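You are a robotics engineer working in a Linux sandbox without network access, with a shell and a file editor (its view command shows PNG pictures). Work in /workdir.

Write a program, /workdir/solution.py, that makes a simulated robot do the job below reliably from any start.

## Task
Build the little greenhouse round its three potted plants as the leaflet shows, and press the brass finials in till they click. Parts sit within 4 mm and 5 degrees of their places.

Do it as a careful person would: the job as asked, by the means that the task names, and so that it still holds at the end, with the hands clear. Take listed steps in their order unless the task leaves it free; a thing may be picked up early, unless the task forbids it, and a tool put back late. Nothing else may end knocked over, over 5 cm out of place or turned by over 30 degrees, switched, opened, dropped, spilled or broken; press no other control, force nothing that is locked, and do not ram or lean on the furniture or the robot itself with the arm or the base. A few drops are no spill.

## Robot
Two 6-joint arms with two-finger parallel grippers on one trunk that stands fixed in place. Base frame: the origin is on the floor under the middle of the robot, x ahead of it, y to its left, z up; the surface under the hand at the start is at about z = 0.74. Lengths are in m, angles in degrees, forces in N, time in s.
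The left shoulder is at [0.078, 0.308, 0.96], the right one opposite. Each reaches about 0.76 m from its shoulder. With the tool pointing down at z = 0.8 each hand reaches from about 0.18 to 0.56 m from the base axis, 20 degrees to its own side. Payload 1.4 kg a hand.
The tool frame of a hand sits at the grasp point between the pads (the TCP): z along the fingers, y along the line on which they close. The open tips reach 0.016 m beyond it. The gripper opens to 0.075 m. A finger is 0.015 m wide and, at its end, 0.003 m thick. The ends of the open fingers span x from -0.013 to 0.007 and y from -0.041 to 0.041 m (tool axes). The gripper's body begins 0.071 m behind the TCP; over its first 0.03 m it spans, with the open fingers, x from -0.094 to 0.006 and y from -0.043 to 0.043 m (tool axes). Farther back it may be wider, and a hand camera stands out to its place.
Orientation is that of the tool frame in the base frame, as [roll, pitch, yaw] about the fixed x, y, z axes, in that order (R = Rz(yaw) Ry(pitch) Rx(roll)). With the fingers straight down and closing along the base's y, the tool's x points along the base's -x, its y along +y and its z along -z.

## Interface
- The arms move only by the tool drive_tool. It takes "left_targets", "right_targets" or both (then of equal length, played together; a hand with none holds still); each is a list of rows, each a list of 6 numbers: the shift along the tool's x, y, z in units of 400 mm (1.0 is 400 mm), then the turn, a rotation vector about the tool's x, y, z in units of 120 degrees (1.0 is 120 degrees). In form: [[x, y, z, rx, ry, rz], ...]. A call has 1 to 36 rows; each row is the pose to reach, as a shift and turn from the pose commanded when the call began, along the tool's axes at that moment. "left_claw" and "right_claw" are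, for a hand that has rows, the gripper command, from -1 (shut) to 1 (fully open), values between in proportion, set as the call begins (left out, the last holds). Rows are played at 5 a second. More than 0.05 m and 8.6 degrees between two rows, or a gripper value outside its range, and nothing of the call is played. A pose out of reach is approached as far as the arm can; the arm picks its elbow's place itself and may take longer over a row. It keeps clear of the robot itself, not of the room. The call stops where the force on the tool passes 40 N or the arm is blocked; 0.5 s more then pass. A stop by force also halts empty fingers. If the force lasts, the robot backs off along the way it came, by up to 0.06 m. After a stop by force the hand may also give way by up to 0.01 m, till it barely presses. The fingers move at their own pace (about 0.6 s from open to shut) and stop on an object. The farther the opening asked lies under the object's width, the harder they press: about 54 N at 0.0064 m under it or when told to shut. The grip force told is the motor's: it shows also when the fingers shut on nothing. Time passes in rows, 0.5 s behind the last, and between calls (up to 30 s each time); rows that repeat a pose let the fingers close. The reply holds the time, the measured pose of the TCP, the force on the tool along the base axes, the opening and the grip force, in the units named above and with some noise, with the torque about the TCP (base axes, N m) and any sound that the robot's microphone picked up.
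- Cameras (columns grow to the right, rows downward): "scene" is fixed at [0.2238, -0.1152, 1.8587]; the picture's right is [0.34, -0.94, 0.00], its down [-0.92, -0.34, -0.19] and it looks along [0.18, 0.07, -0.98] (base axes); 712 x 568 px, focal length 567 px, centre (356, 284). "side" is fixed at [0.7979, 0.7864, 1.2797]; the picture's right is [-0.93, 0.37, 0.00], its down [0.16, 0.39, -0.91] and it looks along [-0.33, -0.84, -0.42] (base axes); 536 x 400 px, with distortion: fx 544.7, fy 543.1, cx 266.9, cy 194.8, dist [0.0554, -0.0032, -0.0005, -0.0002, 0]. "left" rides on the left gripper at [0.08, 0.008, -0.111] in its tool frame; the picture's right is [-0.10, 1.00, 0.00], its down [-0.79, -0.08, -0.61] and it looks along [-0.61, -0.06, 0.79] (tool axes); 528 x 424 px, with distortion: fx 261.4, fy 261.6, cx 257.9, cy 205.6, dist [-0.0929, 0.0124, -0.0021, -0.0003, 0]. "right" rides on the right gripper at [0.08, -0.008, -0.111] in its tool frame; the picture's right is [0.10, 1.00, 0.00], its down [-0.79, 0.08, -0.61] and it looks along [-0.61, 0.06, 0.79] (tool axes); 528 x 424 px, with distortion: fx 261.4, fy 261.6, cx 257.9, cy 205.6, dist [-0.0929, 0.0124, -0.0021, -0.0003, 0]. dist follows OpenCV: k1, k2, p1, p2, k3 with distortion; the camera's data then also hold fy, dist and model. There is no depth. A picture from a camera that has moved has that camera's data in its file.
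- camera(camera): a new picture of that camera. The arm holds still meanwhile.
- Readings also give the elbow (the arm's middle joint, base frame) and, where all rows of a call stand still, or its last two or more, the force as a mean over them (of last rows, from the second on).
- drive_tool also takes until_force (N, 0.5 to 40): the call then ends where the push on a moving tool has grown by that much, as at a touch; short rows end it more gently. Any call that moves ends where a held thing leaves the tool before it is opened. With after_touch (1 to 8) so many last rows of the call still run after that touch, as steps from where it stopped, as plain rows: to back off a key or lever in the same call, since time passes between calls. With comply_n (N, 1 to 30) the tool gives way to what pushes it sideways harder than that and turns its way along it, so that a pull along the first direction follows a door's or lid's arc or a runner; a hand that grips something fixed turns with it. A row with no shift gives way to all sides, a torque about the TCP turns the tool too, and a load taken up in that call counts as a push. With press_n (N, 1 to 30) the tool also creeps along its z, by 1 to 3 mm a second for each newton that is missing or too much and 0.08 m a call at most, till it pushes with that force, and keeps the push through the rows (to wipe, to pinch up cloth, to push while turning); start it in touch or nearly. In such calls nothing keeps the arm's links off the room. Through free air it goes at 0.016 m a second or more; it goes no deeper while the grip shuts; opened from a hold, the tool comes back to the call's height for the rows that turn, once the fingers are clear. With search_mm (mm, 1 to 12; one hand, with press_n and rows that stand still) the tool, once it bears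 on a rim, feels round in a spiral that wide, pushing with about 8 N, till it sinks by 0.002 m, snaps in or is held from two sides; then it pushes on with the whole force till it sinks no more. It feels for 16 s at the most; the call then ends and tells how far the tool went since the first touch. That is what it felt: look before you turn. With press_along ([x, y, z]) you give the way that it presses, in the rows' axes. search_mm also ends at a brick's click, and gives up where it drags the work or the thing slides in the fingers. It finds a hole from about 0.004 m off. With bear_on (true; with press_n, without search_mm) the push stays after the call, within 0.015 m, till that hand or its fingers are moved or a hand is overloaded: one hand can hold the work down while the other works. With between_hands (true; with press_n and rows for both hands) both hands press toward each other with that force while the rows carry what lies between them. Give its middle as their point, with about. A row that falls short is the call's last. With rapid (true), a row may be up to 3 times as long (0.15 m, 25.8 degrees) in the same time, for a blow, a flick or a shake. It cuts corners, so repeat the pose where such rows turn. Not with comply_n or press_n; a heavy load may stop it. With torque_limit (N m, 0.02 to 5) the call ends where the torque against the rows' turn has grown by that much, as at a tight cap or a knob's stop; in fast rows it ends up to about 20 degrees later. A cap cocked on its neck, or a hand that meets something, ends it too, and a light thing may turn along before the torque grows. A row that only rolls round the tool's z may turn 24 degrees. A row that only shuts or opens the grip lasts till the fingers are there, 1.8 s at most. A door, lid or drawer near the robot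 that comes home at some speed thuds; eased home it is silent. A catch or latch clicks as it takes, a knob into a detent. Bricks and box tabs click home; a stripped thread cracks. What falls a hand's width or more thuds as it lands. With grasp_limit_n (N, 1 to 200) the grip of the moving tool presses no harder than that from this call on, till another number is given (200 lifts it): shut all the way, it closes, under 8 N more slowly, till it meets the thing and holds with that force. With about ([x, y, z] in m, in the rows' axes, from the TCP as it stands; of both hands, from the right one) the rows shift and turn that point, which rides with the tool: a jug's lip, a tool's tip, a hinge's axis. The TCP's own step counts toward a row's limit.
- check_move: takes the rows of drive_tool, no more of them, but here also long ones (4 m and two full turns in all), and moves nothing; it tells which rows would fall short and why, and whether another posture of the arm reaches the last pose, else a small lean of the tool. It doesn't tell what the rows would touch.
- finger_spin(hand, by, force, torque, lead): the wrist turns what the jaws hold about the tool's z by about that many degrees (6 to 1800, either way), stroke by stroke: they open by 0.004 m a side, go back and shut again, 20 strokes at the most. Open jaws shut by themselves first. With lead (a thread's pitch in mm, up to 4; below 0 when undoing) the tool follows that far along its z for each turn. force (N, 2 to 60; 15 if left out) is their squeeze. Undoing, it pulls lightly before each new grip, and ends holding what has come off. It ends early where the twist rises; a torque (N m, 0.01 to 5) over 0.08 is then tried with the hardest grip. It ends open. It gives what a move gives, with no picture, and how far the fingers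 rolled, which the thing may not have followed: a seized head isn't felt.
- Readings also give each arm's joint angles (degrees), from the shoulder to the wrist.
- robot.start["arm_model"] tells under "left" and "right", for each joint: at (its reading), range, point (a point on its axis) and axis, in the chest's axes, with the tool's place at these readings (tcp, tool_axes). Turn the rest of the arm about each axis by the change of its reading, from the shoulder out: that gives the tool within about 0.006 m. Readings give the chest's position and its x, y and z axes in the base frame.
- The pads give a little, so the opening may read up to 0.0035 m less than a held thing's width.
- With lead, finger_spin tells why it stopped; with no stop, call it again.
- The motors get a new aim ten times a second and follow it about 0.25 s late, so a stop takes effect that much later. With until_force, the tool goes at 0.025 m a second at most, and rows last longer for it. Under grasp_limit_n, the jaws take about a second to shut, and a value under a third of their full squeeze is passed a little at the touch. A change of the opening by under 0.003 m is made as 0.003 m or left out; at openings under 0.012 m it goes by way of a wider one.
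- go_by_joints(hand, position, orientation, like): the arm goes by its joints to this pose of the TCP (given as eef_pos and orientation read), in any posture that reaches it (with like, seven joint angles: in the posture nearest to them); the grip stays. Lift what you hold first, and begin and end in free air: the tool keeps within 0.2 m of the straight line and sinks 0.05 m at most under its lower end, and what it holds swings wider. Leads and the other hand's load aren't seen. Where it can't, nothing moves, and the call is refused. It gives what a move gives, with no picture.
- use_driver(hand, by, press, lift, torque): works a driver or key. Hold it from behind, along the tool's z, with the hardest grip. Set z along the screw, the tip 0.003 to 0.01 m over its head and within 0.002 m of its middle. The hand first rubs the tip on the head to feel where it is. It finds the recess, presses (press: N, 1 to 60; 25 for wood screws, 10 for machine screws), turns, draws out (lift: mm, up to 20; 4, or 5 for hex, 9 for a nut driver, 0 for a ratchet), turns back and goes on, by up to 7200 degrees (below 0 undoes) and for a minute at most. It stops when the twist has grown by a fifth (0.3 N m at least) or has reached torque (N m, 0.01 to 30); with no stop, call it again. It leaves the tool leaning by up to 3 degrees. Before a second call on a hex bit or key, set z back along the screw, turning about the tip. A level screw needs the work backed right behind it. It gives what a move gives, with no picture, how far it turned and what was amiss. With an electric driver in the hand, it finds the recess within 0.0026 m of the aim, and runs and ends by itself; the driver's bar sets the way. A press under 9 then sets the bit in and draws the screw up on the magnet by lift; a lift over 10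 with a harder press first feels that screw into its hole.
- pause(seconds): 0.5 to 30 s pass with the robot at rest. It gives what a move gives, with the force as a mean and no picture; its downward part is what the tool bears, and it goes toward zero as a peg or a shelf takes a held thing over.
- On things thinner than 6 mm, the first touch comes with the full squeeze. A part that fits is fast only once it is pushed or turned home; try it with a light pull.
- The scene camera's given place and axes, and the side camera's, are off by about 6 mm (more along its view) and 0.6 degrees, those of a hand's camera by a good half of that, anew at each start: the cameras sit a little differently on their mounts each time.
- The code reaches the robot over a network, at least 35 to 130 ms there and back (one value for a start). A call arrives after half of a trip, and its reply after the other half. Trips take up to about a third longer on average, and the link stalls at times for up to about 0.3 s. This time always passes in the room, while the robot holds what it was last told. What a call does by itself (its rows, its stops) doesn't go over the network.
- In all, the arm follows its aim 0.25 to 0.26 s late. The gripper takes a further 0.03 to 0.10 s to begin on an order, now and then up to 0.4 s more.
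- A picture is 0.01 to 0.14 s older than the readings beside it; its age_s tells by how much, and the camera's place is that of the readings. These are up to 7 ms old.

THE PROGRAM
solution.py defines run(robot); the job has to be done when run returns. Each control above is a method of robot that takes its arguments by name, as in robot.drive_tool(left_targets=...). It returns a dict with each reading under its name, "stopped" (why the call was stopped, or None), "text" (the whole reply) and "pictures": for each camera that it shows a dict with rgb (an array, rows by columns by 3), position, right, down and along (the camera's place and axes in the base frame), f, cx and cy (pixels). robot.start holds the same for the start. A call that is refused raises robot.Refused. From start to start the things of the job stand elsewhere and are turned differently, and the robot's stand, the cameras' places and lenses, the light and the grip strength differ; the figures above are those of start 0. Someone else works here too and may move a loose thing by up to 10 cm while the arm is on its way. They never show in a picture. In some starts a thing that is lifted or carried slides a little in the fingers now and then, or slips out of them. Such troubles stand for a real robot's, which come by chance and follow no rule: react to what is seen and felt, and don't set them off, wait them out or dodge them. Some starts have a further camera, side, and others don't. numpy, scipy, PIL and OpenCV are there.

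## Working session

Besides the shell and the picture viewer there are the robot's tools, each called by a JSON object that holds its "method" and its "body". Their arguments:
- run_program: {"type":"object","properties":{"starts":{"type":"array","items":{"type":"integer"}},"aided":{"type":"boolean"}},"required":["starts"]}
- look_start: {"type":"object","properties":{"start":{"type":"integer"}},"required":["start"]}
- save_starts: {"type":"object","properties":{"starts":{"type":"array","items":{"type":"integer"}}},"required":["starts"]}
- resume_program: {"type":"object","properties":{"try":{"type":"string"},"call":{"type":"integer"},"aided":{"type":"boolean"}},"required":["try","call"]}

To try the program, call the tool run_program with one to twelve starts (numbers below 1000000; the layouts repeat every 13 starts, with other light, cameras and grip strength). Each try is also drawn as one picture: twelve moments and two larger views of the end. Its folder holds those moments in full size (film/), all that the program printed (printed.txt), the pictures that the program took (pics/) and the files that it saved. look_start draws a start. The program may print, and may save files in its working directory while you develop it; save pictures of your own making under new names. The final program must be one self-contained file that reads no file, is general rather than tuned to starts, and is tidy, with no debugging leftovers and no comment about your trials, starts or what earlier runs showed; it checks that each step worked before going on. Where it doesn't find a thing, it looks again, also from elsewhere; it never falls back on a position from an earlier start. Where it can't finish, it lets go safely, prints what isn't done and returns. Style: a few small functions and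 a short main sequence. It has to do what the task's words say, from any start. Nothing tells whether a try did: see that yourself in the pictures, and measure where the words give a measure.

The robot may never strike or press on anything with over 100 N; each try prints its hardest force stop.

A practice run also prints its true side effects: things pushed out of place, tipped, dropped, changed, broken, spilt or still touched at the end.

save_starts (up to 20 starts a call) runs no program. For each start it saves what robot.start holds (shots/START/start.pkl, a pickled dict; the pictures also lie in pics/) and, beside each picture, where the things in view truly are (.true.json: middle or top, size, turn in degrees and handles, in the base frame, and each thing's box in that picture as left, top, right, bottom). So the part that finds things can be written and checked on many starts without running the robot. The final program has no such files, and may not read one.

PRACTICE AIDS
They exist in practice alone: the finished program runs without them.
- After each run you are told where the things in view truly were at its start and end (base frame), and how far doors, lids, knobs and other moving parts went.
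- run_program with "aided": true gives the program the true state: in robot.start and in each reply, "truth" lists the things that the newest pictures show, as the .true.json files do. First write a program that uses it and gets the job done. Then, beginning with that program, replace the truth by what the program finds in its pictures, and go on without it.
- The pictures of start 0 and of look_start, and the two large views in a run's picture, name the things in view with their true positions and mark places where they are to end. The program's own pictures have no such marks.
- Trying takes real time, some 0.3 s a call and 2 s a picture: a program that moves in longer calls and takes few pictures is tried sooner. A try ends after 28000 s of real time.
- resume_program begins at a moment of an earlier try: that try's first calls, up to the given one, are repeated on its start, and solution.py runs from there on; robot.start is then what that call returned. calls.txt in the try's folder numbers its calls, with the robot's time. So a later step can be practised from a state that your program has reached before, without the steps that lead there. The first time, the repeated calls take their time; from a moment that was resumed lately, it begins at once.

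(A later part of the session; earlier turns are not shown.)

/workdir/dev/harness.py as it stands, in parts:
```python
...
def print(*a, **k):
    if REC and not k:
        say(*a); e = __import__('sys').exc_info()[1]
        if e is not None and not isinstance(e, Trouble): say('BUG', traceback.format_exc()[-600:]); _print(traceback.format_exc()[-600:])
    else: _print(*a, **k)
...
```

{"method": "run_program", "body": {"starts": [51,7,28,18]}}

```text
start 51: the program ran to its end; ended at 889 s after 489 calls; force stops 0; side effects: none; picture: runs/036_start51/film.png
truly, at the start (base frame, m): small aloe pot middle [0.415, -0.11, 0.778], turned -131.0 degrees; small moss pot middle [0.414, 0.098, 0.778], turned -69.0 degrees; small houseleek pot middle [0.326, -0.069, 0.769], turned -41.0 degrees; corner post middle [0.66, 0.35, 0.816], turned -90.0 degrees; corner post middle [0.6, 0.35, 0.816], turned -90.0 degrees; corner post middle [0.54, 0.35, 0.816], turned -90.0 degrees; corner post middle [0.48, 0.35, 0.816], turned -90.0 degrees; wide pane middle [0.67, 0.21, 0.798], turned -90.0 degrees; narrow pane middle [0.566, 0.21, 0.798], turned -90.0 degrees; wide pane middle [0.618, 0.21, 0.798], turned -90.0 degrees; narrow pane middle [0.514, 0.21, 0.798], turned -90.0 degrees; eaves frame middle [0.621, -0.232, 0.755], turned 80.0 degrees; ridge bar middle [0.429, -0.38, 0.758], turned -18.0 degrees; gable middle [0.455, 0.21, 0.776], turned -90.0 degrees; roof pane middle [0.483, -0.245, 0.758], turned 94.0 degrees; gable middle [0.395, 0.21, 0.776], turned -90.0 degrees
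truly, at the end (base frame, m): small aloe pot middle [0.554, 0.037, 0.799], turned 170.0 degrees; small moss pot middle [0.555, -0.012, 0.799], turned -68.0 degrees; small houseleek pot middle [0.558, -0.059, 0.799], turned -55.0 degrees; corner post middle [0.652, 0.354, 0.816], turned -90.0 degrees; corner post middle [0.603, -0.092, 0.82], turned -90.0 degrees; corner post middle [0.532, 0.353, 0.816], turned -89.0 degrees; corner post middle [0.472, 0.352, 0.816], turned -89.0 degrees; wide pane middle [0.664, 0.213, 0.798], turned -89.0 degrees; narrow pane middle [0.56, 0.213, 0.798], turned -89.0 degrees; wide pane middle [0.612, 0.213, 0.798], turned -89.0 degrees; narrow pane middle [0.508, 0.212, 0.798], turned -89.0 degrees; eaves frame middle [0.62, -0.229, 0.755], turned 81.0 degrees; ridge bar middle [0.43, -0.379, 0.758], turned -17.0 degrees; gable middle [0.448, 0.212, 0.776], turned -89.0 degrees; roof pane middle [0.482, -0.243, 0.758], turned 95.0 degrees; gable middle [0.388, 0.211, 0.776], turned -89.0 degrees
[151] A setback: the yellow is not where it was seen.
[162] A setback: the yellow is not where it was seen.
[221] A setback: no yellow is in sight.
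[290] A setback: the finial is not where it was seen.
[391] Stopped: until.
[391] BUG Traceback (most recent call last):
  File "solution.py", line 2297, in run
    Step(shop, *left[0]).do()
    ~~~~~~~~~~~~~~~~~~~~~~~^^
  Fil
Traceback (most recent call last):
  File "solution.py", line 2297, in run
    Step(shop, *left[0]).do()
    ~~~~~~~~~~~~~~~~~~~~~~~^^
  File "solution.py", line 2442, in do
    if i >= CFG.get('until', 99): raise GivingUp('until')
                                  ^^^^^^^^^^^^^^^^^^^^^^^
<run_path>.GivingUp: until

[489] Not built in: post, post, post, wide, wide, narrow, narrow, eaves, gable, gable, ridge, finial, finial, roof, roof.
[489] END t=890 real=820 mat [-2.6  3.7  0.5]

start 7: the program ran to its end; ended at 611 s after 387 calls; force stops 1, the hardest at 40 N; side effects: none; picture: runs/036_start7/film.png
truly, at the start (base frame, m): small aloe pot middle [0.346, -0.104, 0.778], turned 27.0 degrees; small moss pot middle [0.37, 0.023, 0.778], turned -115.0 degrees; small houseleek pot middle [0.452, -0.066, 0.778], turned 154.0 degrees; corner post middle [0.66, 0.3, 0.816], turned -90.0 degrees; corner post middle [0.6, 0.3, 0.816], turned -90.0 degrees; corner post middle [0.54, 0.3, 0.816], turned -90.0 degrees; corner post middle [0.48, 0.3, 0.816], turned -90.0 degrees; wide pane middle [0.67, 0.16, 0.798], turned -90.0 degrees; narrow pane middle [0.566, 0.16, 0.798], turned -90.0 degrees; wide pane middle [0.618, 0.16, 0.798], turned -90.0 degrees; narrow pane middle [0.514, 0.16, 0.798], turned -90.0 degrees; eaves frame middle [0.652, -0.376, 0.755], turned 93.0 degrees; ridge bar middle [0.447, -0.425, 0.758], turned 0.0 degrees; gable middle [0.455, 0.16, 0.776], turned -90.0 degrees; roof pane middle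 [0.526, -0.219, 0.758], turned 173.0 degrees; gable middle [0.395, 0.16, 0.776], turned -90.0 degrees
truly, at the end (base frame, m): small aloe pot middle [0.541, -0.018, 0.799], turned 23.0 degrees; small moss pot middle [0.539, -0.065, 0.799], turned -179.0 degrees; small houseleek pot middle [0.536, -0.112, 0.799], turned 124.0 degrees; corner post middle [0.647, 0.303, 0.816], turned -89.0 degrees; corner post middle [0.587, 0.303, 0.816], turned -89.0 degrees; corner post middle [0.526, 0.301, 0.816], turned -89.0 degrees; corner post middle [0.581, -0.148, 0.82], turned 176.0 degrees; wide pane middle [0.659, 0.163, 0.798], turned -89.0 degrees; narrow pane middle [0.555, 0.162, 0.798], turned -89.0 degrees; wide pane middle [0.607, 0.162, 0.798], turned -89.0 degrees; narrow pane middle [0.503, 0.161, 0.798], turned -89.0 degrees; eaves frame middle [0.652, -0.373, 0.755], turned 94.0 degrees; ridge bar middle [0.448, -0.425, 0.758], turned 1.0 degrees; gable middle [0.444, 0.16, 0.776], turned -89.0 degrees; roof pane middle [0.523, -0.218, 0.758], turned 174.0 degrees; gable middle [0.384, 0.158, 0.776], turned -89.0 degrees
[188] REPLY drive_tool stopped in row 2 (left hand): the force on the tool passed its limit at 40 N (the readings are from after the stop); the comman
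[191] A setback: the fingers have missed the finial.
[345] Stopped: until.
[345] BUG Traceback (most recent call last):
  File "solution.py", line 2297, in run
    Step(shop, *left[0]).do()
    ~~~~~~~~~~~~~~~~~~~~~~~^^
  Fil
Traceback (most recent call last):
  File "solution.py", line 2297, in run
    Step(shop, *left[0]).do()
    ~~~~~~~~~~~~~~~~~~~~~~~^^
  File "solution.py", line 2442, in do
    if i >= CFG.get('until', 99): raise GivingUp('until')
                                  ^^^^^^^^^^^^^^^^^^^^^^^
<run_path>.GivingUp: until

[387] Not built in: post, post, post, wide, wide, narrow, narrow, eaves, gable, gable, ridge, finial, finial, roof, roof.
[387] END t=611 real=590 mat [-6.7  1.8  1.1]

start 28: the program ran to its end; ended at 658 s after 351 calls; force stops 0; side effects: none; picture: runs/036_start28/film.png
truly, at the start (base frame, m): small aloe pot middle [0.392, -0.155, 0.778], turned -53.0 degrees; small moss pot middle [0.378, -0.072, 0.778], turned 31.0 degrees; small houseleek pot middle [0.297, -0.145, 0.778], turned -144.0 degrees; corner post middle [0.61, 0.25, 0.816], turned -90.0 degrees; corner post middle [0.55, 0.25, 0.816], turned -90.0 degrees; corner post middle [0.49, 0.25, 0.816], turned -90.0 degrees; corner post middle [0.43, 0.25, 0.816], turned -90.0 degrees; wide pane middle [0.62, 0.11, 0.798], turned -90.0 degrees; narrow pane middle [0.516, 0.11, 0.798], turned -90.0 degrees; wide pane middle [0.568, 0.11, 0.798], turned -90.0 degrees; narrow pane middle [0.464, 0.11, 0.798], turned -90.0 degrees; eaves frame middle [0.651, -0.421, 0.755], turned -10.0 degrees; ridge bar middle [0.276, -0.294, 0.749], turned 96.0 degrees; gable middle [0.405, 0.11, 0.776], turned -90.0 degrees; roof pane middle [0.492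, -0.321, 0.758], turned 81.0 degrees; gable middle [0.345, 0.11, 0.776], turned -90.0 degrees
truly, at the end (base frame, m): small aloe pot middle [0.505, -0.069, 0.799], turned -67.0 degrees; small moss pot middle [0.506, -0.117, 0.799], turned -60.0 degrees; small houseleek pot middle [0.506, -0.164, 0.799], turned -82.0 degrees; corner post middle [0.603, 0.25, 0.816], turned -91.0 degrees; corner post middle [0.543, 0.249, 0.816], turned -90.0 degrees; corner post middle [0.483, 0.249, 0.816], turned -89.0 degrees; corner post middle [0.554, -0.195, 0.82], turned -90.0 degrees; wide pane middle [0.615, 0.11, 0.798], turned -89.0 degrees; narrow pane middle [0.511, 0.109, 0.798], turned -89.0 degrees; wide pane middle [0.563, 0.109, 0.798], turned -89.0 degrees; narrow pane middle [0.459, 0.108, 0.798], turned -89.0 degrees; eaves frame middle [0.354, -0.088, 0.755], turned 90.0 degrees; ridge bar middle [0.38, 0.204, 0.758], turned -178.0 degrees; gable middle [0.4, 0.108, 0.776], turned -89.0 degrees; roof pane middle [0.492, -0.323, 0.758], turned 82.0 degrees; gable middle [0.34, 0.107, 0.776], turned -89.0 degrees
[319] Stopped: until.
[319] BUG Traceback (most recent call last):
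  File "solution.py", line 2297, in run
    Step(shop, *left[0]).do()
    ~~~~~~~~~~~~~~~~~~~~~~~^^
  Fil
Traceback (most recent call last):
  File "solution.py", line 2297, in run
    Step(shop, *left[0]).do()
    ~~~~~~~~~~~~~~~~~~~~~~~^^
  File "solution.py", line 2442, in do
    if i >= CFG.get('until', 99): raise GivingUp('until')
                                  ^^^^^^^^^^^^^^^^^^^^^^^
<run_path>.GivingUp: until

[351] Not built in: post, post, post, wide, wide, narrow, narrow, eaves, gable, gable, ridge, finial, finial, roof, roof.
[351] END t=658 real=550 mat [-2.6 -0.9  0.7]

start 18: the program ran to its end; ended at 570 s after 325 calls; force stops 0; side effects: none; picture: runs/036_start18/film.png
truly, at the start (base frame, m): small aloe pot middle [0.368, -0.23, 0.778], turned -20.0 degrees; small moss pot middle [0.277, 0.371, 0.769], turned 80.0 degrees; small houseleek pot middle [0.539, -0.196, 0.778], turned -105.0 degrees; corner post middle [0.61, 0.35, 0.816], turned -90.0 degrees; corner post middle [0.55, 0.35, 0.816], turned -90.0 degrees; corner post middle [0.49, 0.35, 0.816], turned -90.0 degrees; corner post middle [0.43, 0.35, 0.816], turned -90.0 degrees; wide pane middle [0.62, 0.21, 0.798], turned -90.0 degrees; narrow pane middle [0.516, 0.21, 0.798], turned -90.0 degrees; wide pane middle [0.568, 0.21, 0.798], turned -90.0 degrees; narrow pane middle [0.464, 0.21, 0.798], turned -90.0 degrees; eaves frame middle [0.583, -0.306, 0.755], turned 179.0 degrees; ridge bar middle [0.473, -0.403, 0.758], turned -3.0 degrees; gable middle [0.405, 0.21, 0.776], turned -90.0 degrees; roof pane middle [0.445, -0.24, 0.758], turned -90.0 degrees; gable middle [0.345, 0.21, 0.776], turned -90.0 degrees
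truly, at the end (base frame, m): small aloe pot middle [0.504, 0.034, 0.799], turned -34.0 degrees; small moss pot middle [0.507, -0.014, 0.799], turned 66.0 degrees; small houseleek pot middle [0.505, -0.062, 0.799], turned -102.0 degrees; corner post middle [0.6, 0.352, 0.816], turned -90.0 degrees; corner post middle [0.54, 0.351, 0.816], turned -90.0 degrees; corner post middle [0.553, -0.094, 0.82], turned -180.0 degrees; corner post middle [0.419, 0.349, 0.816], turned -89.0 degrees; wide pane middle [0.612, 0.212, 0.798], turned -89.0 degrees; narrow pane middle [0.508, 0.211, 0.798], turned -89.0 degrees; wide pane middle [0.56, 0.211, 0.798], turned -89.0 degrees; narrow pane middle [0.456, 0.21, 0.798], turned -89.0 degrees; eaves frame middle [0.584, -0.305, 0.755], turned 180.0 degrees; ridge bar middle [0.475, -0.403, 0.758], turned -2.0 degrees; gable middle [0.397, 0.209, 0.776], turned -89.0 degrees; roof pane middle [0.445, -0.241, 0.758], turned -89.0 degrees; gable middle [0.337, 0.208, 0.776], turned -89.0 degrees
[83] A setback: the blue is not where it was seen.
[293] Stopped: until.
[293] BUG Traceback (most recent call last):
  File "solution.py", line 2297, in run
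    Step(shop, *left[0]).do()
    ~~~~~~~~~~~~~~~~~~~~~~~^^
  Fil
Traceback (most recent call last):
  File "solution.py", line 2297, in run
    Step(shop, *left[0]).do()
    ~~~~~~~~~~~~~~~~~~~~~~~^^
  File "solution.py", line 2442, in do
    if i >= CFG.get('until', 99): raise GivingUp('until')
                                  ^^^^^^^^^^^^^^^^^^^^^^^
<run_path>.GivingUp: until

[325] Not built in: post, post, post, wide, wide, narrow, narrow, eaves, gable, gable, ridge, finial, finial, roof, roof.
[325] END t=570 real=502 mat [-4.5  0.5  0.9]
```

```bash
cd /workdir; sed -i 's/not isinstance(e, Trouble)/not isinstance(e, (Trouble, GivingUp))/' dev/harness.py; cat dev/pl.sh; sh dev/pl.sh 036_start7 172 275 | cut -c1-175 | grep -v "stock\|blur" | head -64
```

```text
#!/bin/bash
# compact log: pl.sh RUN FROM TO
awk -v a=$2 -v b=$3 '{ if (match($0,/^\[[0-9]+\]/)) n=substr($0,2,RLENGTH-2)+0; if (n>=a && n<=b) print }' /workdir/runs/$1*/log.txt | sed -E 's/np\.(float64|int64)\(([^)]*)\)/\2/g; s/array//g; s/ +/ /g; s/\[ /[/g; s/ \]/]/g; s/-0\. /0 /g; s/0\. /0 /g; s/-?0\.\]/0]/g; s/ sd \[.*\]( BASE|$)/\1/; s/(look [lr]) \[([^ ]+ [^ ]+ [^ ]+) [^]]*\]/\1 [\2]/; s/\] ([lr]) \[([^ ]+ [^ ]+ [^ ]+) [^]]*\]/] \1 [\2]/' | cut -c1-200
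[172] look l [0.8 -0.1 0.4] finial 0.56 [0 0 0.1 -0.1 0 0]
[187] settle False 14 [0.8 -0.3 -2.] [-0.2 -0.2 0.3] n 1.8 bend 111
[188] REPLY drive_tool stopped in row 2 (left hand): the force on the tool passed its limit at 40 N (the readings are from after the stop); the commanded pose is now the measu
[189] grip 200 op 11.5 [1.1 -4.9 -4.6 -0.6 0.2 -0.4] q [-33. 28. 34. 17. 10 -45.]
[191] A setback: the fingers have missed the finial.
[191] peer (['finial'], ([-227.4, 193.2]))
[194] look l [0.4 0.8 3.1] 
[195] search eye ['finial'] [('finial', 0.46, [-258.0, 181.0, -3.0])]
[198] pick cost 0.8
[198] take ('finial', 'right', 'at', ([-258. , 181.5, -3.1]), 'tilt', 7.0, 'w', 12.0, ([-11.9, 0 , 17.4]))
[201] look r [1.4 -0.3 -4.] finial 0.67 [0 -0.6 -0.3 5.8 0 0]
[203] look r [-0.2 -0.3 -1.1] finial 0.69 [0 0 0 0 0 0]
[205] look r [0.8 -0.6 -0.5] finial 0.71 [0 0 0 0.1 0 0]
[206] settle True 0 [0.2 -0.6 -1.2] [-0.3 -0.1 0] n 0.7 bend 40
[207] grip 200 op 11.5 [0.3 0.3 -0.5 0.1 -0.1 0.2] q [56. 65. -36. 55. -5. 45.]
[208] set_down ('right', ([480.1, -309.9, 754.9]))
[211] look r [0.7 1.8 1.6] finial 0.88 [-0.5 -0.6 -0.2 1.1 -1.3 0]
[215] sink False 3 [[-1.9, 1.9, -1.1]] F [1.1 -1.6 6.2]
[221] slide ('mat at', ([0., 0., 0]), 'handle left', ([-133.2, -25.3, 0]))
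[225] look l [0.3 -0.5 0.6] 
[229] settle True 3 [1.3 1.2 1.7] [-0.5 0.4 0.4] n 0.8 bend 65
[230] look l [-0.4 0.5 0.3] 
[232] settle True 1 [-0.4 0.6 -0.1] [0.2 0.1 0.1] n 0.4 bend 65
[233] look l [-0.1 -0.4 0.1] 
[237] settle True 3 [1.3 -0.9 0.8] [-1.2 0.2 0.3] n 0.7 bend 66
[238] grip 200 op 18.5 [0.1 -0.1 0 0 0 0] q [-28. 52. -10 49. 1. 62.]
[239] stroke l [-3.1 -0.9 -0.4 -0.7 -0.9 0.1] left [-8.7 -1.4 0.4] F [13.1 1.7 0.2]
[240] stroke l [-1.2 -0.1 -0.1 -0.1 -0.4 0] left [-10.4 -1.9 0.5] F [16.3 0.4 -0.9]
[241] stroke l [-3.3 -1.3 -0.3 0.1 0.2 0.3] left [-8.2 -0.8 0.8] F [14.2 3.5 1.8]
[242] stroke l [-4.2 -1.1 0.1 0 0.3 0.3] left [-7.5 -0.4 0.7] F [18.2 2.4 -1.8]
[243] stroke l [-9. -1.5 -0.1 0.1 0.5 0.6] left [-2.9 0.2 0.9] F [17.7 1.7 -1.4]
[244] stroke l [-9.6 -2.6 0.1 -0.1 -0.1 0.9] left [-2.2 1.1 0.8] F [17. 1.9 -1.1]
[245] stroke l [-8.7 -2.3 -0.6 -0.1 -0.1 0.6] left [-3.3 1.4 1.5] F [18.1 2.4 -0.1]
[246] stroke l [-10.5 -2.1 0.1 -0.2 0.1 0.7] left [-1.5 1.8 1.4] F [18.7 1.3 -1.]
[247] stroke l [-8.6 -1.5 0.2 -0.1 0 0.8] left [-3.5 1.2 1.3] F [16.7 1.4 -1.6]
[248] stroke l [-11.7 -1.3 -0.3 0.2 0.4 0.8] left [-0.4 0.8 1.7] F [17.7 1.7 -1.3]
[249] stroke l [-10.4 -2.1 0.4 -0.1 0 0.9] left [-1.6 0.6 1.4] F [17.1 0.8 -1.6]
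[250] stroke l [-11.2 -2.4 0.1 0 0.1 1.] left [-0.7 1. 1.3] F [17.7 1. -1.7]
[251] stroke l [-12.1 -2.2 0.4 -0.1 0.1 1.1] left [0.1 1. 1.1] F [16.2 1.7 -1.3]
[252] stroke l [-10.2 -1.6 -0.4 -0.2 -0.2 0.8] left [-1.8 0.2 1.6] F [18.1 2.7 -1.1]
[253] stroke l [-8.4 -1.4 0 -0.4 -0.1 0.8] left [-3.5 -0.3 1.6] F [18.1 2. -1.8]
[254] stroke l [-11.4 -2.9 0.6 0.1 0.4 1.] left [1.6 1.4 1.] F [15.2 0.2 -1.9]
[257] slide ('mat at', ([-96.3, -6.1, 10.6]), 'handle left', ([-1.9, 3.6, 0]))
[260] refind mat [4.1 2.1 0 0 0 0.5]
[260] pick cost 4.2
[260] take ('post', 'right', 'at', ([-80 , 365.1, 1.]), 'tilt', 45.0, 'w', 18.0, ([0 , -2.1, 77.1]))
[265] look r [-1.9 -0.4 -4.6] post 0.91 [-0.1 -0.1 0.1 0 0.2 0.1]
[267] look r [0.1 -0.6 -0.5] post 0.80 [-0.1 -0.2 0 0.1 0 0]
[269] look r [-0.7 0.2 -0.5] post 0.82 [0 -0.1 0.1 0.1 0 0]
[271] look r [1.1 0 0.7] post 0.79 [0 -0.2 0.1 0.1 0 0]
[272] settle True 0 [-0.9 -0.3 -0.5] [-0.1 -0.1 0.2] n 0.7 bend 28
[273] grip 200 op 17.1 [0 0.4 0.2 0 -0.1 -0.2] q [60 68. -48. 33. 28. -31.]
[274] set_in_place ('right', 'opening', 17.1, 'tilt', 45.0, 'drop', 0.0)
```

```bash
cd /workdir; sh dev/pl.sh 036_start51 135 330 | cut -c1-190 | grep -v "stock\|blur\|look . \[[^]]*\] *$\|sink\|dip\|settle" | head -50
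```

```text
[138] look l [0.2 -0.1 0.7] r [-0.1 0 0] blue 0.61 [-0.2 0 -0.2 0.2 0.4 0.1]
[142] look l [-0.4 0.4 0.6] r [0 0 0] blue 0.71 [-1.3 -0.1 0 -0.1 -0.5 0]
[142] DONE blue [-1. 0.9 0 -0.4 -0.3 0]
[142] === 2 yellow t=242 real=217
[147] pick cost 2.4
[147] take ('yellow', 'right', 'at', ([-240.9, -36.3, 6.4]), 'tilt', 36.0, 'w', 41.0, ([-4.9, 0 , 37.9]))
[150] look r [2.2 -1.8 -1.2] yellow 0.12 [0 0 0 0 0 0]
[151] look r [0 -0.3 0] yellow 0.19 [0 0 0 0 0 0]
[151] A setback: the yellow is not where it was seen.
[151] peer (['yellow'], ([-230 , -63.3]))
[155] search eye ['yellow'] [('yellow', 0.3, [-234.0, -72.0, 6.0])]
[158] pick cost 4.2
[158] take ('yellow', 'right', 'at', ([-233.6, -72.3, 6.1]), 'tilt', 28.0, 'w', 41.0, ([-5.6, 0 , 37.3]))
[161] look r [2.6 -0.4 0.4] yellow 0.21 [0 0 0 0 0 0]
[162] look r [0 0.1 -0.1] yellow 0.21 [0 0 0 0 0 0]
[162] A setback: the yellow is not where it was seen.
[162] peer (['yellow'], ([-233.8, -43.2]))
[166] search eye ['yellow'] []
[169] search scene camera ['yellow'] [('yellow', 0.29, [-234.0, -55.0, -9.0])]
[169] peer (['yellow'], ([-234.1, -54.5]))
[173] search eye ['yellow'] []
[173] peer (['yellow'], ([-180., 420]))
[177] search eye ['yellow'] []
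[177] peer (['yellow'], ([10., 420]))
[181] search eye ['yellow'] []
[181] peer (['yellow'], ([-180., 270]))
[185] search eye ['yellow'] []
[185] peer (['yellow'], ([10., 270]))
[189] search eye ['yellow'] []
[189] peer (['yellow'], ([-180., 120]))
[193] search eye ['yellow'] []
[193] peer (['yellow'], ([10., 120]))
[197] search eye ['yellow'] []
[197] peer (['yellow'], ([-180., -30]))
[201] search eye ['yellow'] []
[201] peer (['yellow'], ([10., -30]))
[205] search eye ['yellow'] []
[205] peer (['yellow'], ([-180., -180]))
[209] search eye ['yellow'] []
[209] peer (['yellow'], ([10., -180]))
[213] search eye ['yellow'] []
[213] peer (['yellow'], ([-180., -330]))
[217] search eye ['yellow'] []
[217] peer (['yellow'], ([10., -330]))
[221] search eye ['yellow'] []
[221] A setback: no yellow is in sight.
[226] search scene camera ['yellow'] [('yellow', 0.29, [-234.0, -55.0, -9.0])]
[226] peer (['yellow'], ([-234.1, -54.5]))
[230] search eye ['yellow'] [('yellow', 0.34, [-234.0, -55.0, -9.0])]
[230] pick cost 1.8
```

```bash
cd /workdir; cp -r src src_036; ls; wc -l src/*.py; cat dev/cfg.json; cat src/c_shapes.py
```

```text
dev
log.txt
pics
runs
shots
solution.py
src
src_023
src_028
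src_030
src_031
src_032
src_036
start0
v
   128 src/a_kin.py
   328 src/b_vis.py
   220 src/c_shapes.py
   296 src/d_arm.py
   315 src/e_shop.py
   241 src/f_plan.py
   229 src/g_find.py
   532 src/h_work.py
    14 src/i_main.py
  2303 total
{"until":4}


# ---------------------------------------------------------------- the kit: measures in mm, about the middle of the base on the mat

SQUARE, ROUND = rectangle(-1, 1, -1, 1), circle(0, 0, 1, 24)
BOTH = (-1, 1)
CORNERS = [(46 * a, 80 * b) for a in BOTH for b in BOTH]
UPRIGHT, FLAT = np.eye(3), turn(Y, 90)
MAT_TOP, TABLE_DEPTH, ROOF_PITCH = 0.749, 0.009, 31.8


def mat_shape():
    outline = rectangle(-215, 145, -400, 400)
    racks = [block(10, 365, 220, 34, 0, 17, "wood"), block(-162.5, 365, 81, 30, 0, 9, "wood")]
    racks += [block(x + 4.95 * s, 225, 6, 70, 0, 16, "wood") for x in (110, 58, 6, -46) for s in BOTH]
    racks += [block(x + 6.35 * s, 225, 6, 80, 0, 10, "wood") for x in (-105, -165) for s in BOTH]
    return Shape([slab(outline, -0.1, 0, "mat"), slab(outline, -9, -0.1, "wood")] + racks)


def margin(points):
    """How far points in the frame of the mat lie within its edge."""
    return (mm(180, 400) - np.abs(points[..., :2] - mm(-35, 0))).min(-1)


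def base_shape():
    holes = [block(x, y, 9, 9, 21, 21.05, "hole") for x, y in CORNERS]
    rings = [slab(circle(0, y, radius, 24), low, high, material) for y in (-48, 0, 48)
             for radius, low, high, material in ((21.6, 21, 22.6, "grey"), (16.5, 22.6, 22.65, "wood"))]
    return Shape([block(0, 0, 132, 200, 0, 21, "wood")] + holes + rings)


def pot_shape(colour, plant):
    return Shape(turned([(0, 15), (38, 21.2)], colour, ROUND) + [slab(ROUND * 18.7, 38, 38.05, "hole")]
                 + turned([(38, 15), (50, 18), (59, 9)], plant, circle(0, 0, 1, 8)))


def post_shape():
    quarters = [block(5.35 * a, 5.35 * b, 7.3, 7.3, 16, 115.7, "white") for a in BOTH for b in BOTH]
    tenons = [(0, 3.2), (2, 4.6), (16, 4.6)], [(115.7, 4.6), (130, 4.6), (132, 3.2)]
    return Shape(quarters + [block(0, 0, 9.2, 9.2, 16, 115.7, "hole")] + [s for t in tenons for s in turned(t, "white", SQUARE)])


def pane_shape(width, mullions):
    sides = [block(0, s * (width - 6.4) / 2, 2.6, 6.4, 0, 99, "frame") for s in BOTH]
    rails = [block(0, 0, 2.6, width - 12.8, z, z + 4, "frame") for z in (0, 95)]
    return Shape(sides + rails + [block(0, y, 2.6, 2, 4, 95, "frame") for y in mullions] + [block(0, 0, 2.4, width, 0, 99, "glass")])


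def eaves_shape():
    bars = [block(46 * s, 0, 24, 184, 0, 12, "white") for s in BOTH] + [block(0, 73.5 * s, 68, 37, 0, 12, "white") for s in BOTH]
    holes = [block(x, y, 10, 10, -0.05, 12.05, "hole") for x, y in CORNERS]
    return Shape(bars + holes + [block(0, 66 * s, 51, 6.2, 12, 12.05, "hole") for s in BOTH])


def gable_shape():
    solids = [block(0, 0, 6, 48, 0, 10, "white"), block(0, 0, 6, 13.6, 10, 44, "white"), slab(circle(0, 27, 7.5), -3.05, 3.05, "frame", 0)]
    for s in BOTH:
        solids += [slab([(6.8 * s, 10), (61.5 * s, 10), (61.5 * s, 19.7), (6.8 * s, 53.6)], -3, 3, "white", 0),
                   block(0, 64.75 * s, 6, 6.5, 10, 24.6, "white")]
    return Shape(solids)


def ridge_shape():
    ends = [block(0, 77.5 * s, 12, 15, 0, 4, "white") for s in BOTH] + [block(0, 76 * s, 4.6, 4.6, 18, 18.05, "hole") for s in BOTH]
    return Shape([block(0, 0, 12, 170, 4, 18, "white"), block(0, 0, 12, 124, 0, 4, "white")] + ends)


def finial_shape():
    return Shape(turned([(0, 1.5), (1, 1.9), (8, 1.9), (8, 5.4), (9.5, 5.4), (11, 3), (15, 6), (23, 6), (27, 1.9), (34, 0.6)], "brass"))


def roof_shape():
    frame = [block(0, 78 * s, 58, 4, 0, 2.8, "frame") for s in BOTH] + [block(27 * s, 0, 4, 152, 0, 2.8, "frame") for s in BOTH]
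    frame += [block(0, 26 * s, 50, 2, 0, 2.8, "frame") for s in BOTH]
    return Shape(frame + turned([(2.8, 4), (9, 4), (9, 6.1), (18, 6.1)], "brass") + [block(0, 0, 58, 160, 0, 2.6, "glass")])


def surroundings():
    """The table, the leaning leaflet and the things beside the mat, as far as the arms have to keep off them."""
    leaflet = slab([(155, -9), (450, -9), (450, 260), (330, 260)], -400, 340, "paper", 1)
    neighbours = [slab(rectangle(-20, 500, 425, 900), -9, 45, "glass"), slab(rectangle(-20, 500, 530, 900), -9, 215, "glass")]
    return Shape([slab(rectangle(-260, 500, -408, 1200), -45, -9, "table"), leaflet] + neighbours)


TRUNK = Shape([slab(rectangle(-120, 158, -435, 435), 770, 868, "clutter"), block(0, 0, 150, 150, 0, 1700, "clutter")]
              + [slab(circle(60, 300 * s, 55, 8), 860, 1000, "clutter") for s in BOTH])


class Kind:
    """A sort of part: its shape, how many turns about its z leave it as it is, the points by which it meets its place,
    its pinches (point, closing axis, width, how far the tips go past the point, cost), and the attitudes in which it can lie."""

    def __init__(self, shape, turns, feet, pinches, rests, spacing=9, drops=(0,), leeway=0.7, force=5, slots=(), spread=18):
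        self.rests, self.leeway, self.force, self.slots, self.spread = rests, leeway / 1000, force, slots, spread / 1000
        self.shape, self.turns = shape, pose(R=turn(Z, np.arange(turns) * 360 / turns))
        self.feet, self.pinches, self.drops = mm(*feet), pinches, mm(*drops)
        steps = [np.linspace(a, b, int((b - a) * 1000 / spacing) + 2) for a, b in zip(shape.low, shape.high)]
        grid = np.array(list(itertools.product(*steps)))
        points = np.vstack([grid[shape.distance(grid) < 0.0005], shape.corners[::max(1, len(shape.corners) // 40)]])
        self.balls = np.c_[points, np.full(len(points), 0.002)]


def pane_kind(width, mullions):
    top = [((0, y, z), X, 3, 8, (y / 40) ** 2 + (z - 88) / 12) for y in np.arange(0, width / 2 - 10, 12) for z in (88, 95, 99)]
    side = [((0, width / 2 - 9, z), X, 3, 8, 1) for z in (30, 55, 80)]
    return Kind(pane_shape(width, mullions), 2, [(0, s * width / 2, 0) for s in BOTH], top + side, [FLAT], 14, (0, 9, 18), force=4, slots=(0.1,))


POTS = {"blue": "aloe", "red": "moss", "yellow": "houseleek"}
KINDS = {colour: Kind(pot_shape(colour, plant), 24, [(0, 0, 0)], [((0, 0, 33), Y, 41, 9, 0)], [UPRIGHT, turn(Y, 81)], leeway=1.2, force=2)
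         for colour, plant in POTS.items()}
KINDS.update(
    post=Kind(post_shape(), 4, [(0, 0, 0)], [((0, 0, z), Y, 18, bite, abs(z - 80) / 70 + (13 - bite) / 5)
                                             for z in (35, 55, 75, 92, 106) for bite in (13, 8)], [FLAT], force=9),
    wide=pane_kind(150, (-25, 25)),
    narrow=pane_kind(82, (0,)),
    eaves=Kind(eaves_shape(), 2, [(x, y, 0) for x, y in CORNERS],
               [((46, y, 7), X, 24, 5, abs(y) / 50) for y in (-36, -18, 0, 18, 36)]
               + [((x, 73.5, 7), Y, 37, 5, 0.4 + abs(x) / 50) for x in (-15, 0, 15)], [UPRIGHT], 12),
    gable=Kind(gable_shape(), 2, [(0, 24 * s, 0) for s in BOTH],
               [((0, y, z), X, 6, 9, y / 30) for y, z in ((0, 32), (12, 38), (26, 31), (45, 21))] + [((0, 0, 2), Y, 48, 3, 1)],
               [FLAT], leeway=0.4),
    ridge=Kind(ridge_shape(), 2, [(0, 66 * s, 0) for s in BOTH],
               [((0, y, 11), X, 12, 7, y / 45) for y in (0, 20, 45, 72)] + [((0, 25, 9), Z, 18, 5, 1)], [UPRIGHT, FLAT], leeway=0.5),
    finial=Kind(finial_shape(), 24, [(0, 0, 0)], [((0, 0, 19), Y, 12, 4, 0), ((0, 0, 0), Y, 4, 3.5, 4), ((0, 0, 17), Z, 34, 4, 6)],
                [FLAT], drops=(2,), leeway=0.4, spread=12),
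    roof=Kind(roof_shape(), 2, [(29 * a, 66 * b, 0) for a in BOTH for b in BOTH],
              [((0, 0, 14), turn(Z, a) @ X, 12, 6, 0) for a in range(0, 180, 15)]
              + [((x, 71, 1.4), Z, 3, 8, 1.5) for x in (-12, 12)] + [((20, y, 1.4), Z, 3, 8, 1) for y in (-50, 50)], [UPRIGHT], 14, force=2))


def roof_place(side):
    slope = turn(Y, side * ROOF_PITCH)
    return pose(mm(61.2 * side, 0, 143) - slope @ mm(29 * side, 0, 0), slope)


# The leaflet's steps in order: what goes where, and how far above its place a part comes free.
STEPS = [("red", pose(mm(0, 0, 21)), 4), ("blue", pose(mm(0, 48, 21)), 4), ("yellow", pose(mm(0, -48, 21)), 4)]
STEPS += [("post", pose(mm(x, y, 5)), 16) for x, y in ((46, -80), (-46, -80), (46, 80), (-46, 80))]
STEPS += [("wide", pose(mm(46 * s, 0, 21)), 116) for s in (1, -1)]
STEPS += [("narrow", pose(mm(0, 80 * s, 21), turn(Z, 90)), 116) for s in BOTH]
STEPS += [("eaves", pose(mm(0, 0, 121)), 16)]
STEPS += [("gable", pose(mm(0, 66 * s, 123), turn(Z, 90)), 10) for s in BOTH]
STEPS += [("ridge", pose(mm(0, 0, 163)), 14)]
STEPS += [("finial", pose(mm(0, 76 * s, 173)), 8) for s in BOTH]
STEPS += [("roof", roof_place(s), 8) for s in (1, -1)]

RACKED = [("post", mm(x, 365, 1)) for x in (-80, -20, 40, 100)]
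RACKED += [(kind, mm(x, 225, 0)) for kind, xs in (("wide", (110, 58)), ("narrow", (6, -46)), ("gable", (-105, -165))) for x in xs]
LOOSE = ["eaves", "ridge", "roof", "roof", "red", "blue", "yellow", "finial", "finial"]

# ---------------------------------------------------------------- the hand and arm: what they hide and what they may touch

# Sections of a finger along the tool's z: its extent in x, and its inner and outer face beyond half the opening.
FINGER = np.array([[16, -5.3, 5.2, 0, 2.7], [6, -14.5, 5.2, -0.1, 4.2], [-6, -25.8, 5.2, 0.5, 6.5], [-18, -36.5, 5.2, 1.2, 9.8],
                   [-30, -48.5, 5.2, 2, 15.3], [-42, -67, 5.2, 2.7, 20.4], [-52, -86, 5.2, 3.3, 24.1], [-62, -90, 5.2, 3.5, 27]])
OPEN, PADS, TIP = 0.075, mm((0, 0, 10)), mm((0, 0, 16))


def finger_balls():
    rows = []
    for z, count in ((14.6, 3), (8, 4), (0, 4), (-8, 5), (-18, 5), (-29, 5), (-41, 5), (-53, 6)):
        low, high, inner, outer = (np.interp(-z, -FINGER[:, 0], column) for column in FINGER.T[1:])
        radius = (outer - inner) / 2
        rows += [(x, inner + radius, z, radius) for x in np.linspace(low + radius, high - radius, count)]
    return np.array(rows) / 1000


FINGER_BALLS = finger_balls()
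PALM_BALLS = np.array([(x, y, -76, 14) for x in (-81, -56, -32, -7) for y in (-34, -11, 11, 34)]
                      + [(-44, 0, z, 34) for z in (-110, -140)] + [(x, 0, -121, 10) for x in (5, 25, 45, 65)] + [(86, 0, -119, 21)]) / 1000
LINK_BALLS = {1: mm((0, 0, 130, 50), (0, 0, 200, 50), (0, 0, 264, 55)),
              2: mm((60, 0, 60, 48), (120, 0, 60, 42), (180, 0, 60, 42), (245, 0, 60, 45)),
              3: mm((40, 0, 45, 38), (74, 0, 50, 38), (74, 0, 0, 38))}


def finger_shape(side):
    sections = [np.insert(rectangle(low, high, side * inner, side * outer), 2, z, 1) for z, low, high, inner, outer in FINGER]
    return Shape([(a, b, "finger") for a, b in zip(sections, sections[1:])])


FINGERS = [finger_shape(s) for s in BOTH]
PALM = Shape([block(-44, 0, 102, 96, -92, -60, "clutter"), slab(circle(-44, 0, 34, 8), -170, -92, "clutter"),
              block(30, 0, 90, 16, -129, -115, "clutter"), block(87, 0, 30, 40, -137, -116, "clutter")])
LINKS = {1: Shape([block(0, 0, 80, 90, 0, 300, "clutter")]), 2: Shape([block(125, 0, 320, 76, 20, 100, "clutter")]),
         3: Shape([block(55, 0, 110, 72, -36, 86, "clutter")])}
MOUNTS = {"left": pose(mm(80, 8, -111), rot(np.radians([-28.4, -31.35, 91.8]))),
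          "right": pose(mm(80, -8, -111), rot(np.radians([-30.5, -27.7, 81.15])))}


def carried(T, balls):
    centres = apply(T, balls[..., :3])
    return np.concatenate([centres, np.broadcast_to(balls[..., 3:], centres.shape[:-1] + (1,))], -1)


def hand_balls(T, opening):
    """Balls (x, y, z, radius) that fill the hand at each of the tool poses."""
    finger = FINGER_BALLS + np.asarray(opening)[..., None, None] * (0, 0.5, 0, 0)
    return np.concatenate([carried(T, finger), carried(T, finger * (1, -1, 1, 1)), carried(T, PALM_BALLS)], -2)


def hand_bodies(opening=OPEN):
    palm = Body("hand", PALM)
    return [palm] + [Body("finger", shape, palm, pose(s * opening / 2 * Y)) for s, shape in zip(BOTH, FINGERS)]


def clearance(balls, bodies, enough=0.03):
    """For each set of balls (sets x balls x 4), the least distance to the bodies, up to what is enough."""
    flat = balls.reshape(-1, 4)
    gaps = np.full(len(flat), enough)
    reach = flat[:, 3] + enough
    for body in bodies:
        T, shape = body.pose, body.shape
        middle, half = apply(T, shape.middle)[0], np.abs(T[:3, :3]) @ (shape.high - shape.middle)
        near = np.flatnonzero(np.abs(flat[:, 2] - middle[2]) < half[2] + reach)
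        for axis in (1, 0):
            near = near[np.abs(flat[near, axis] - middle[axis]) < half[axis] + reach[near]]
        for some in np.array_split(near, len(near) // 20000 + 1) if len(near) else ():
            gaps[some] = np.minimum(gaps[some], shape.distance(apply(inv(T), flat[some, :3])) - flat[some, 3])
    return gaps.reshape(balls.shape[:-1]).min(-1)
```

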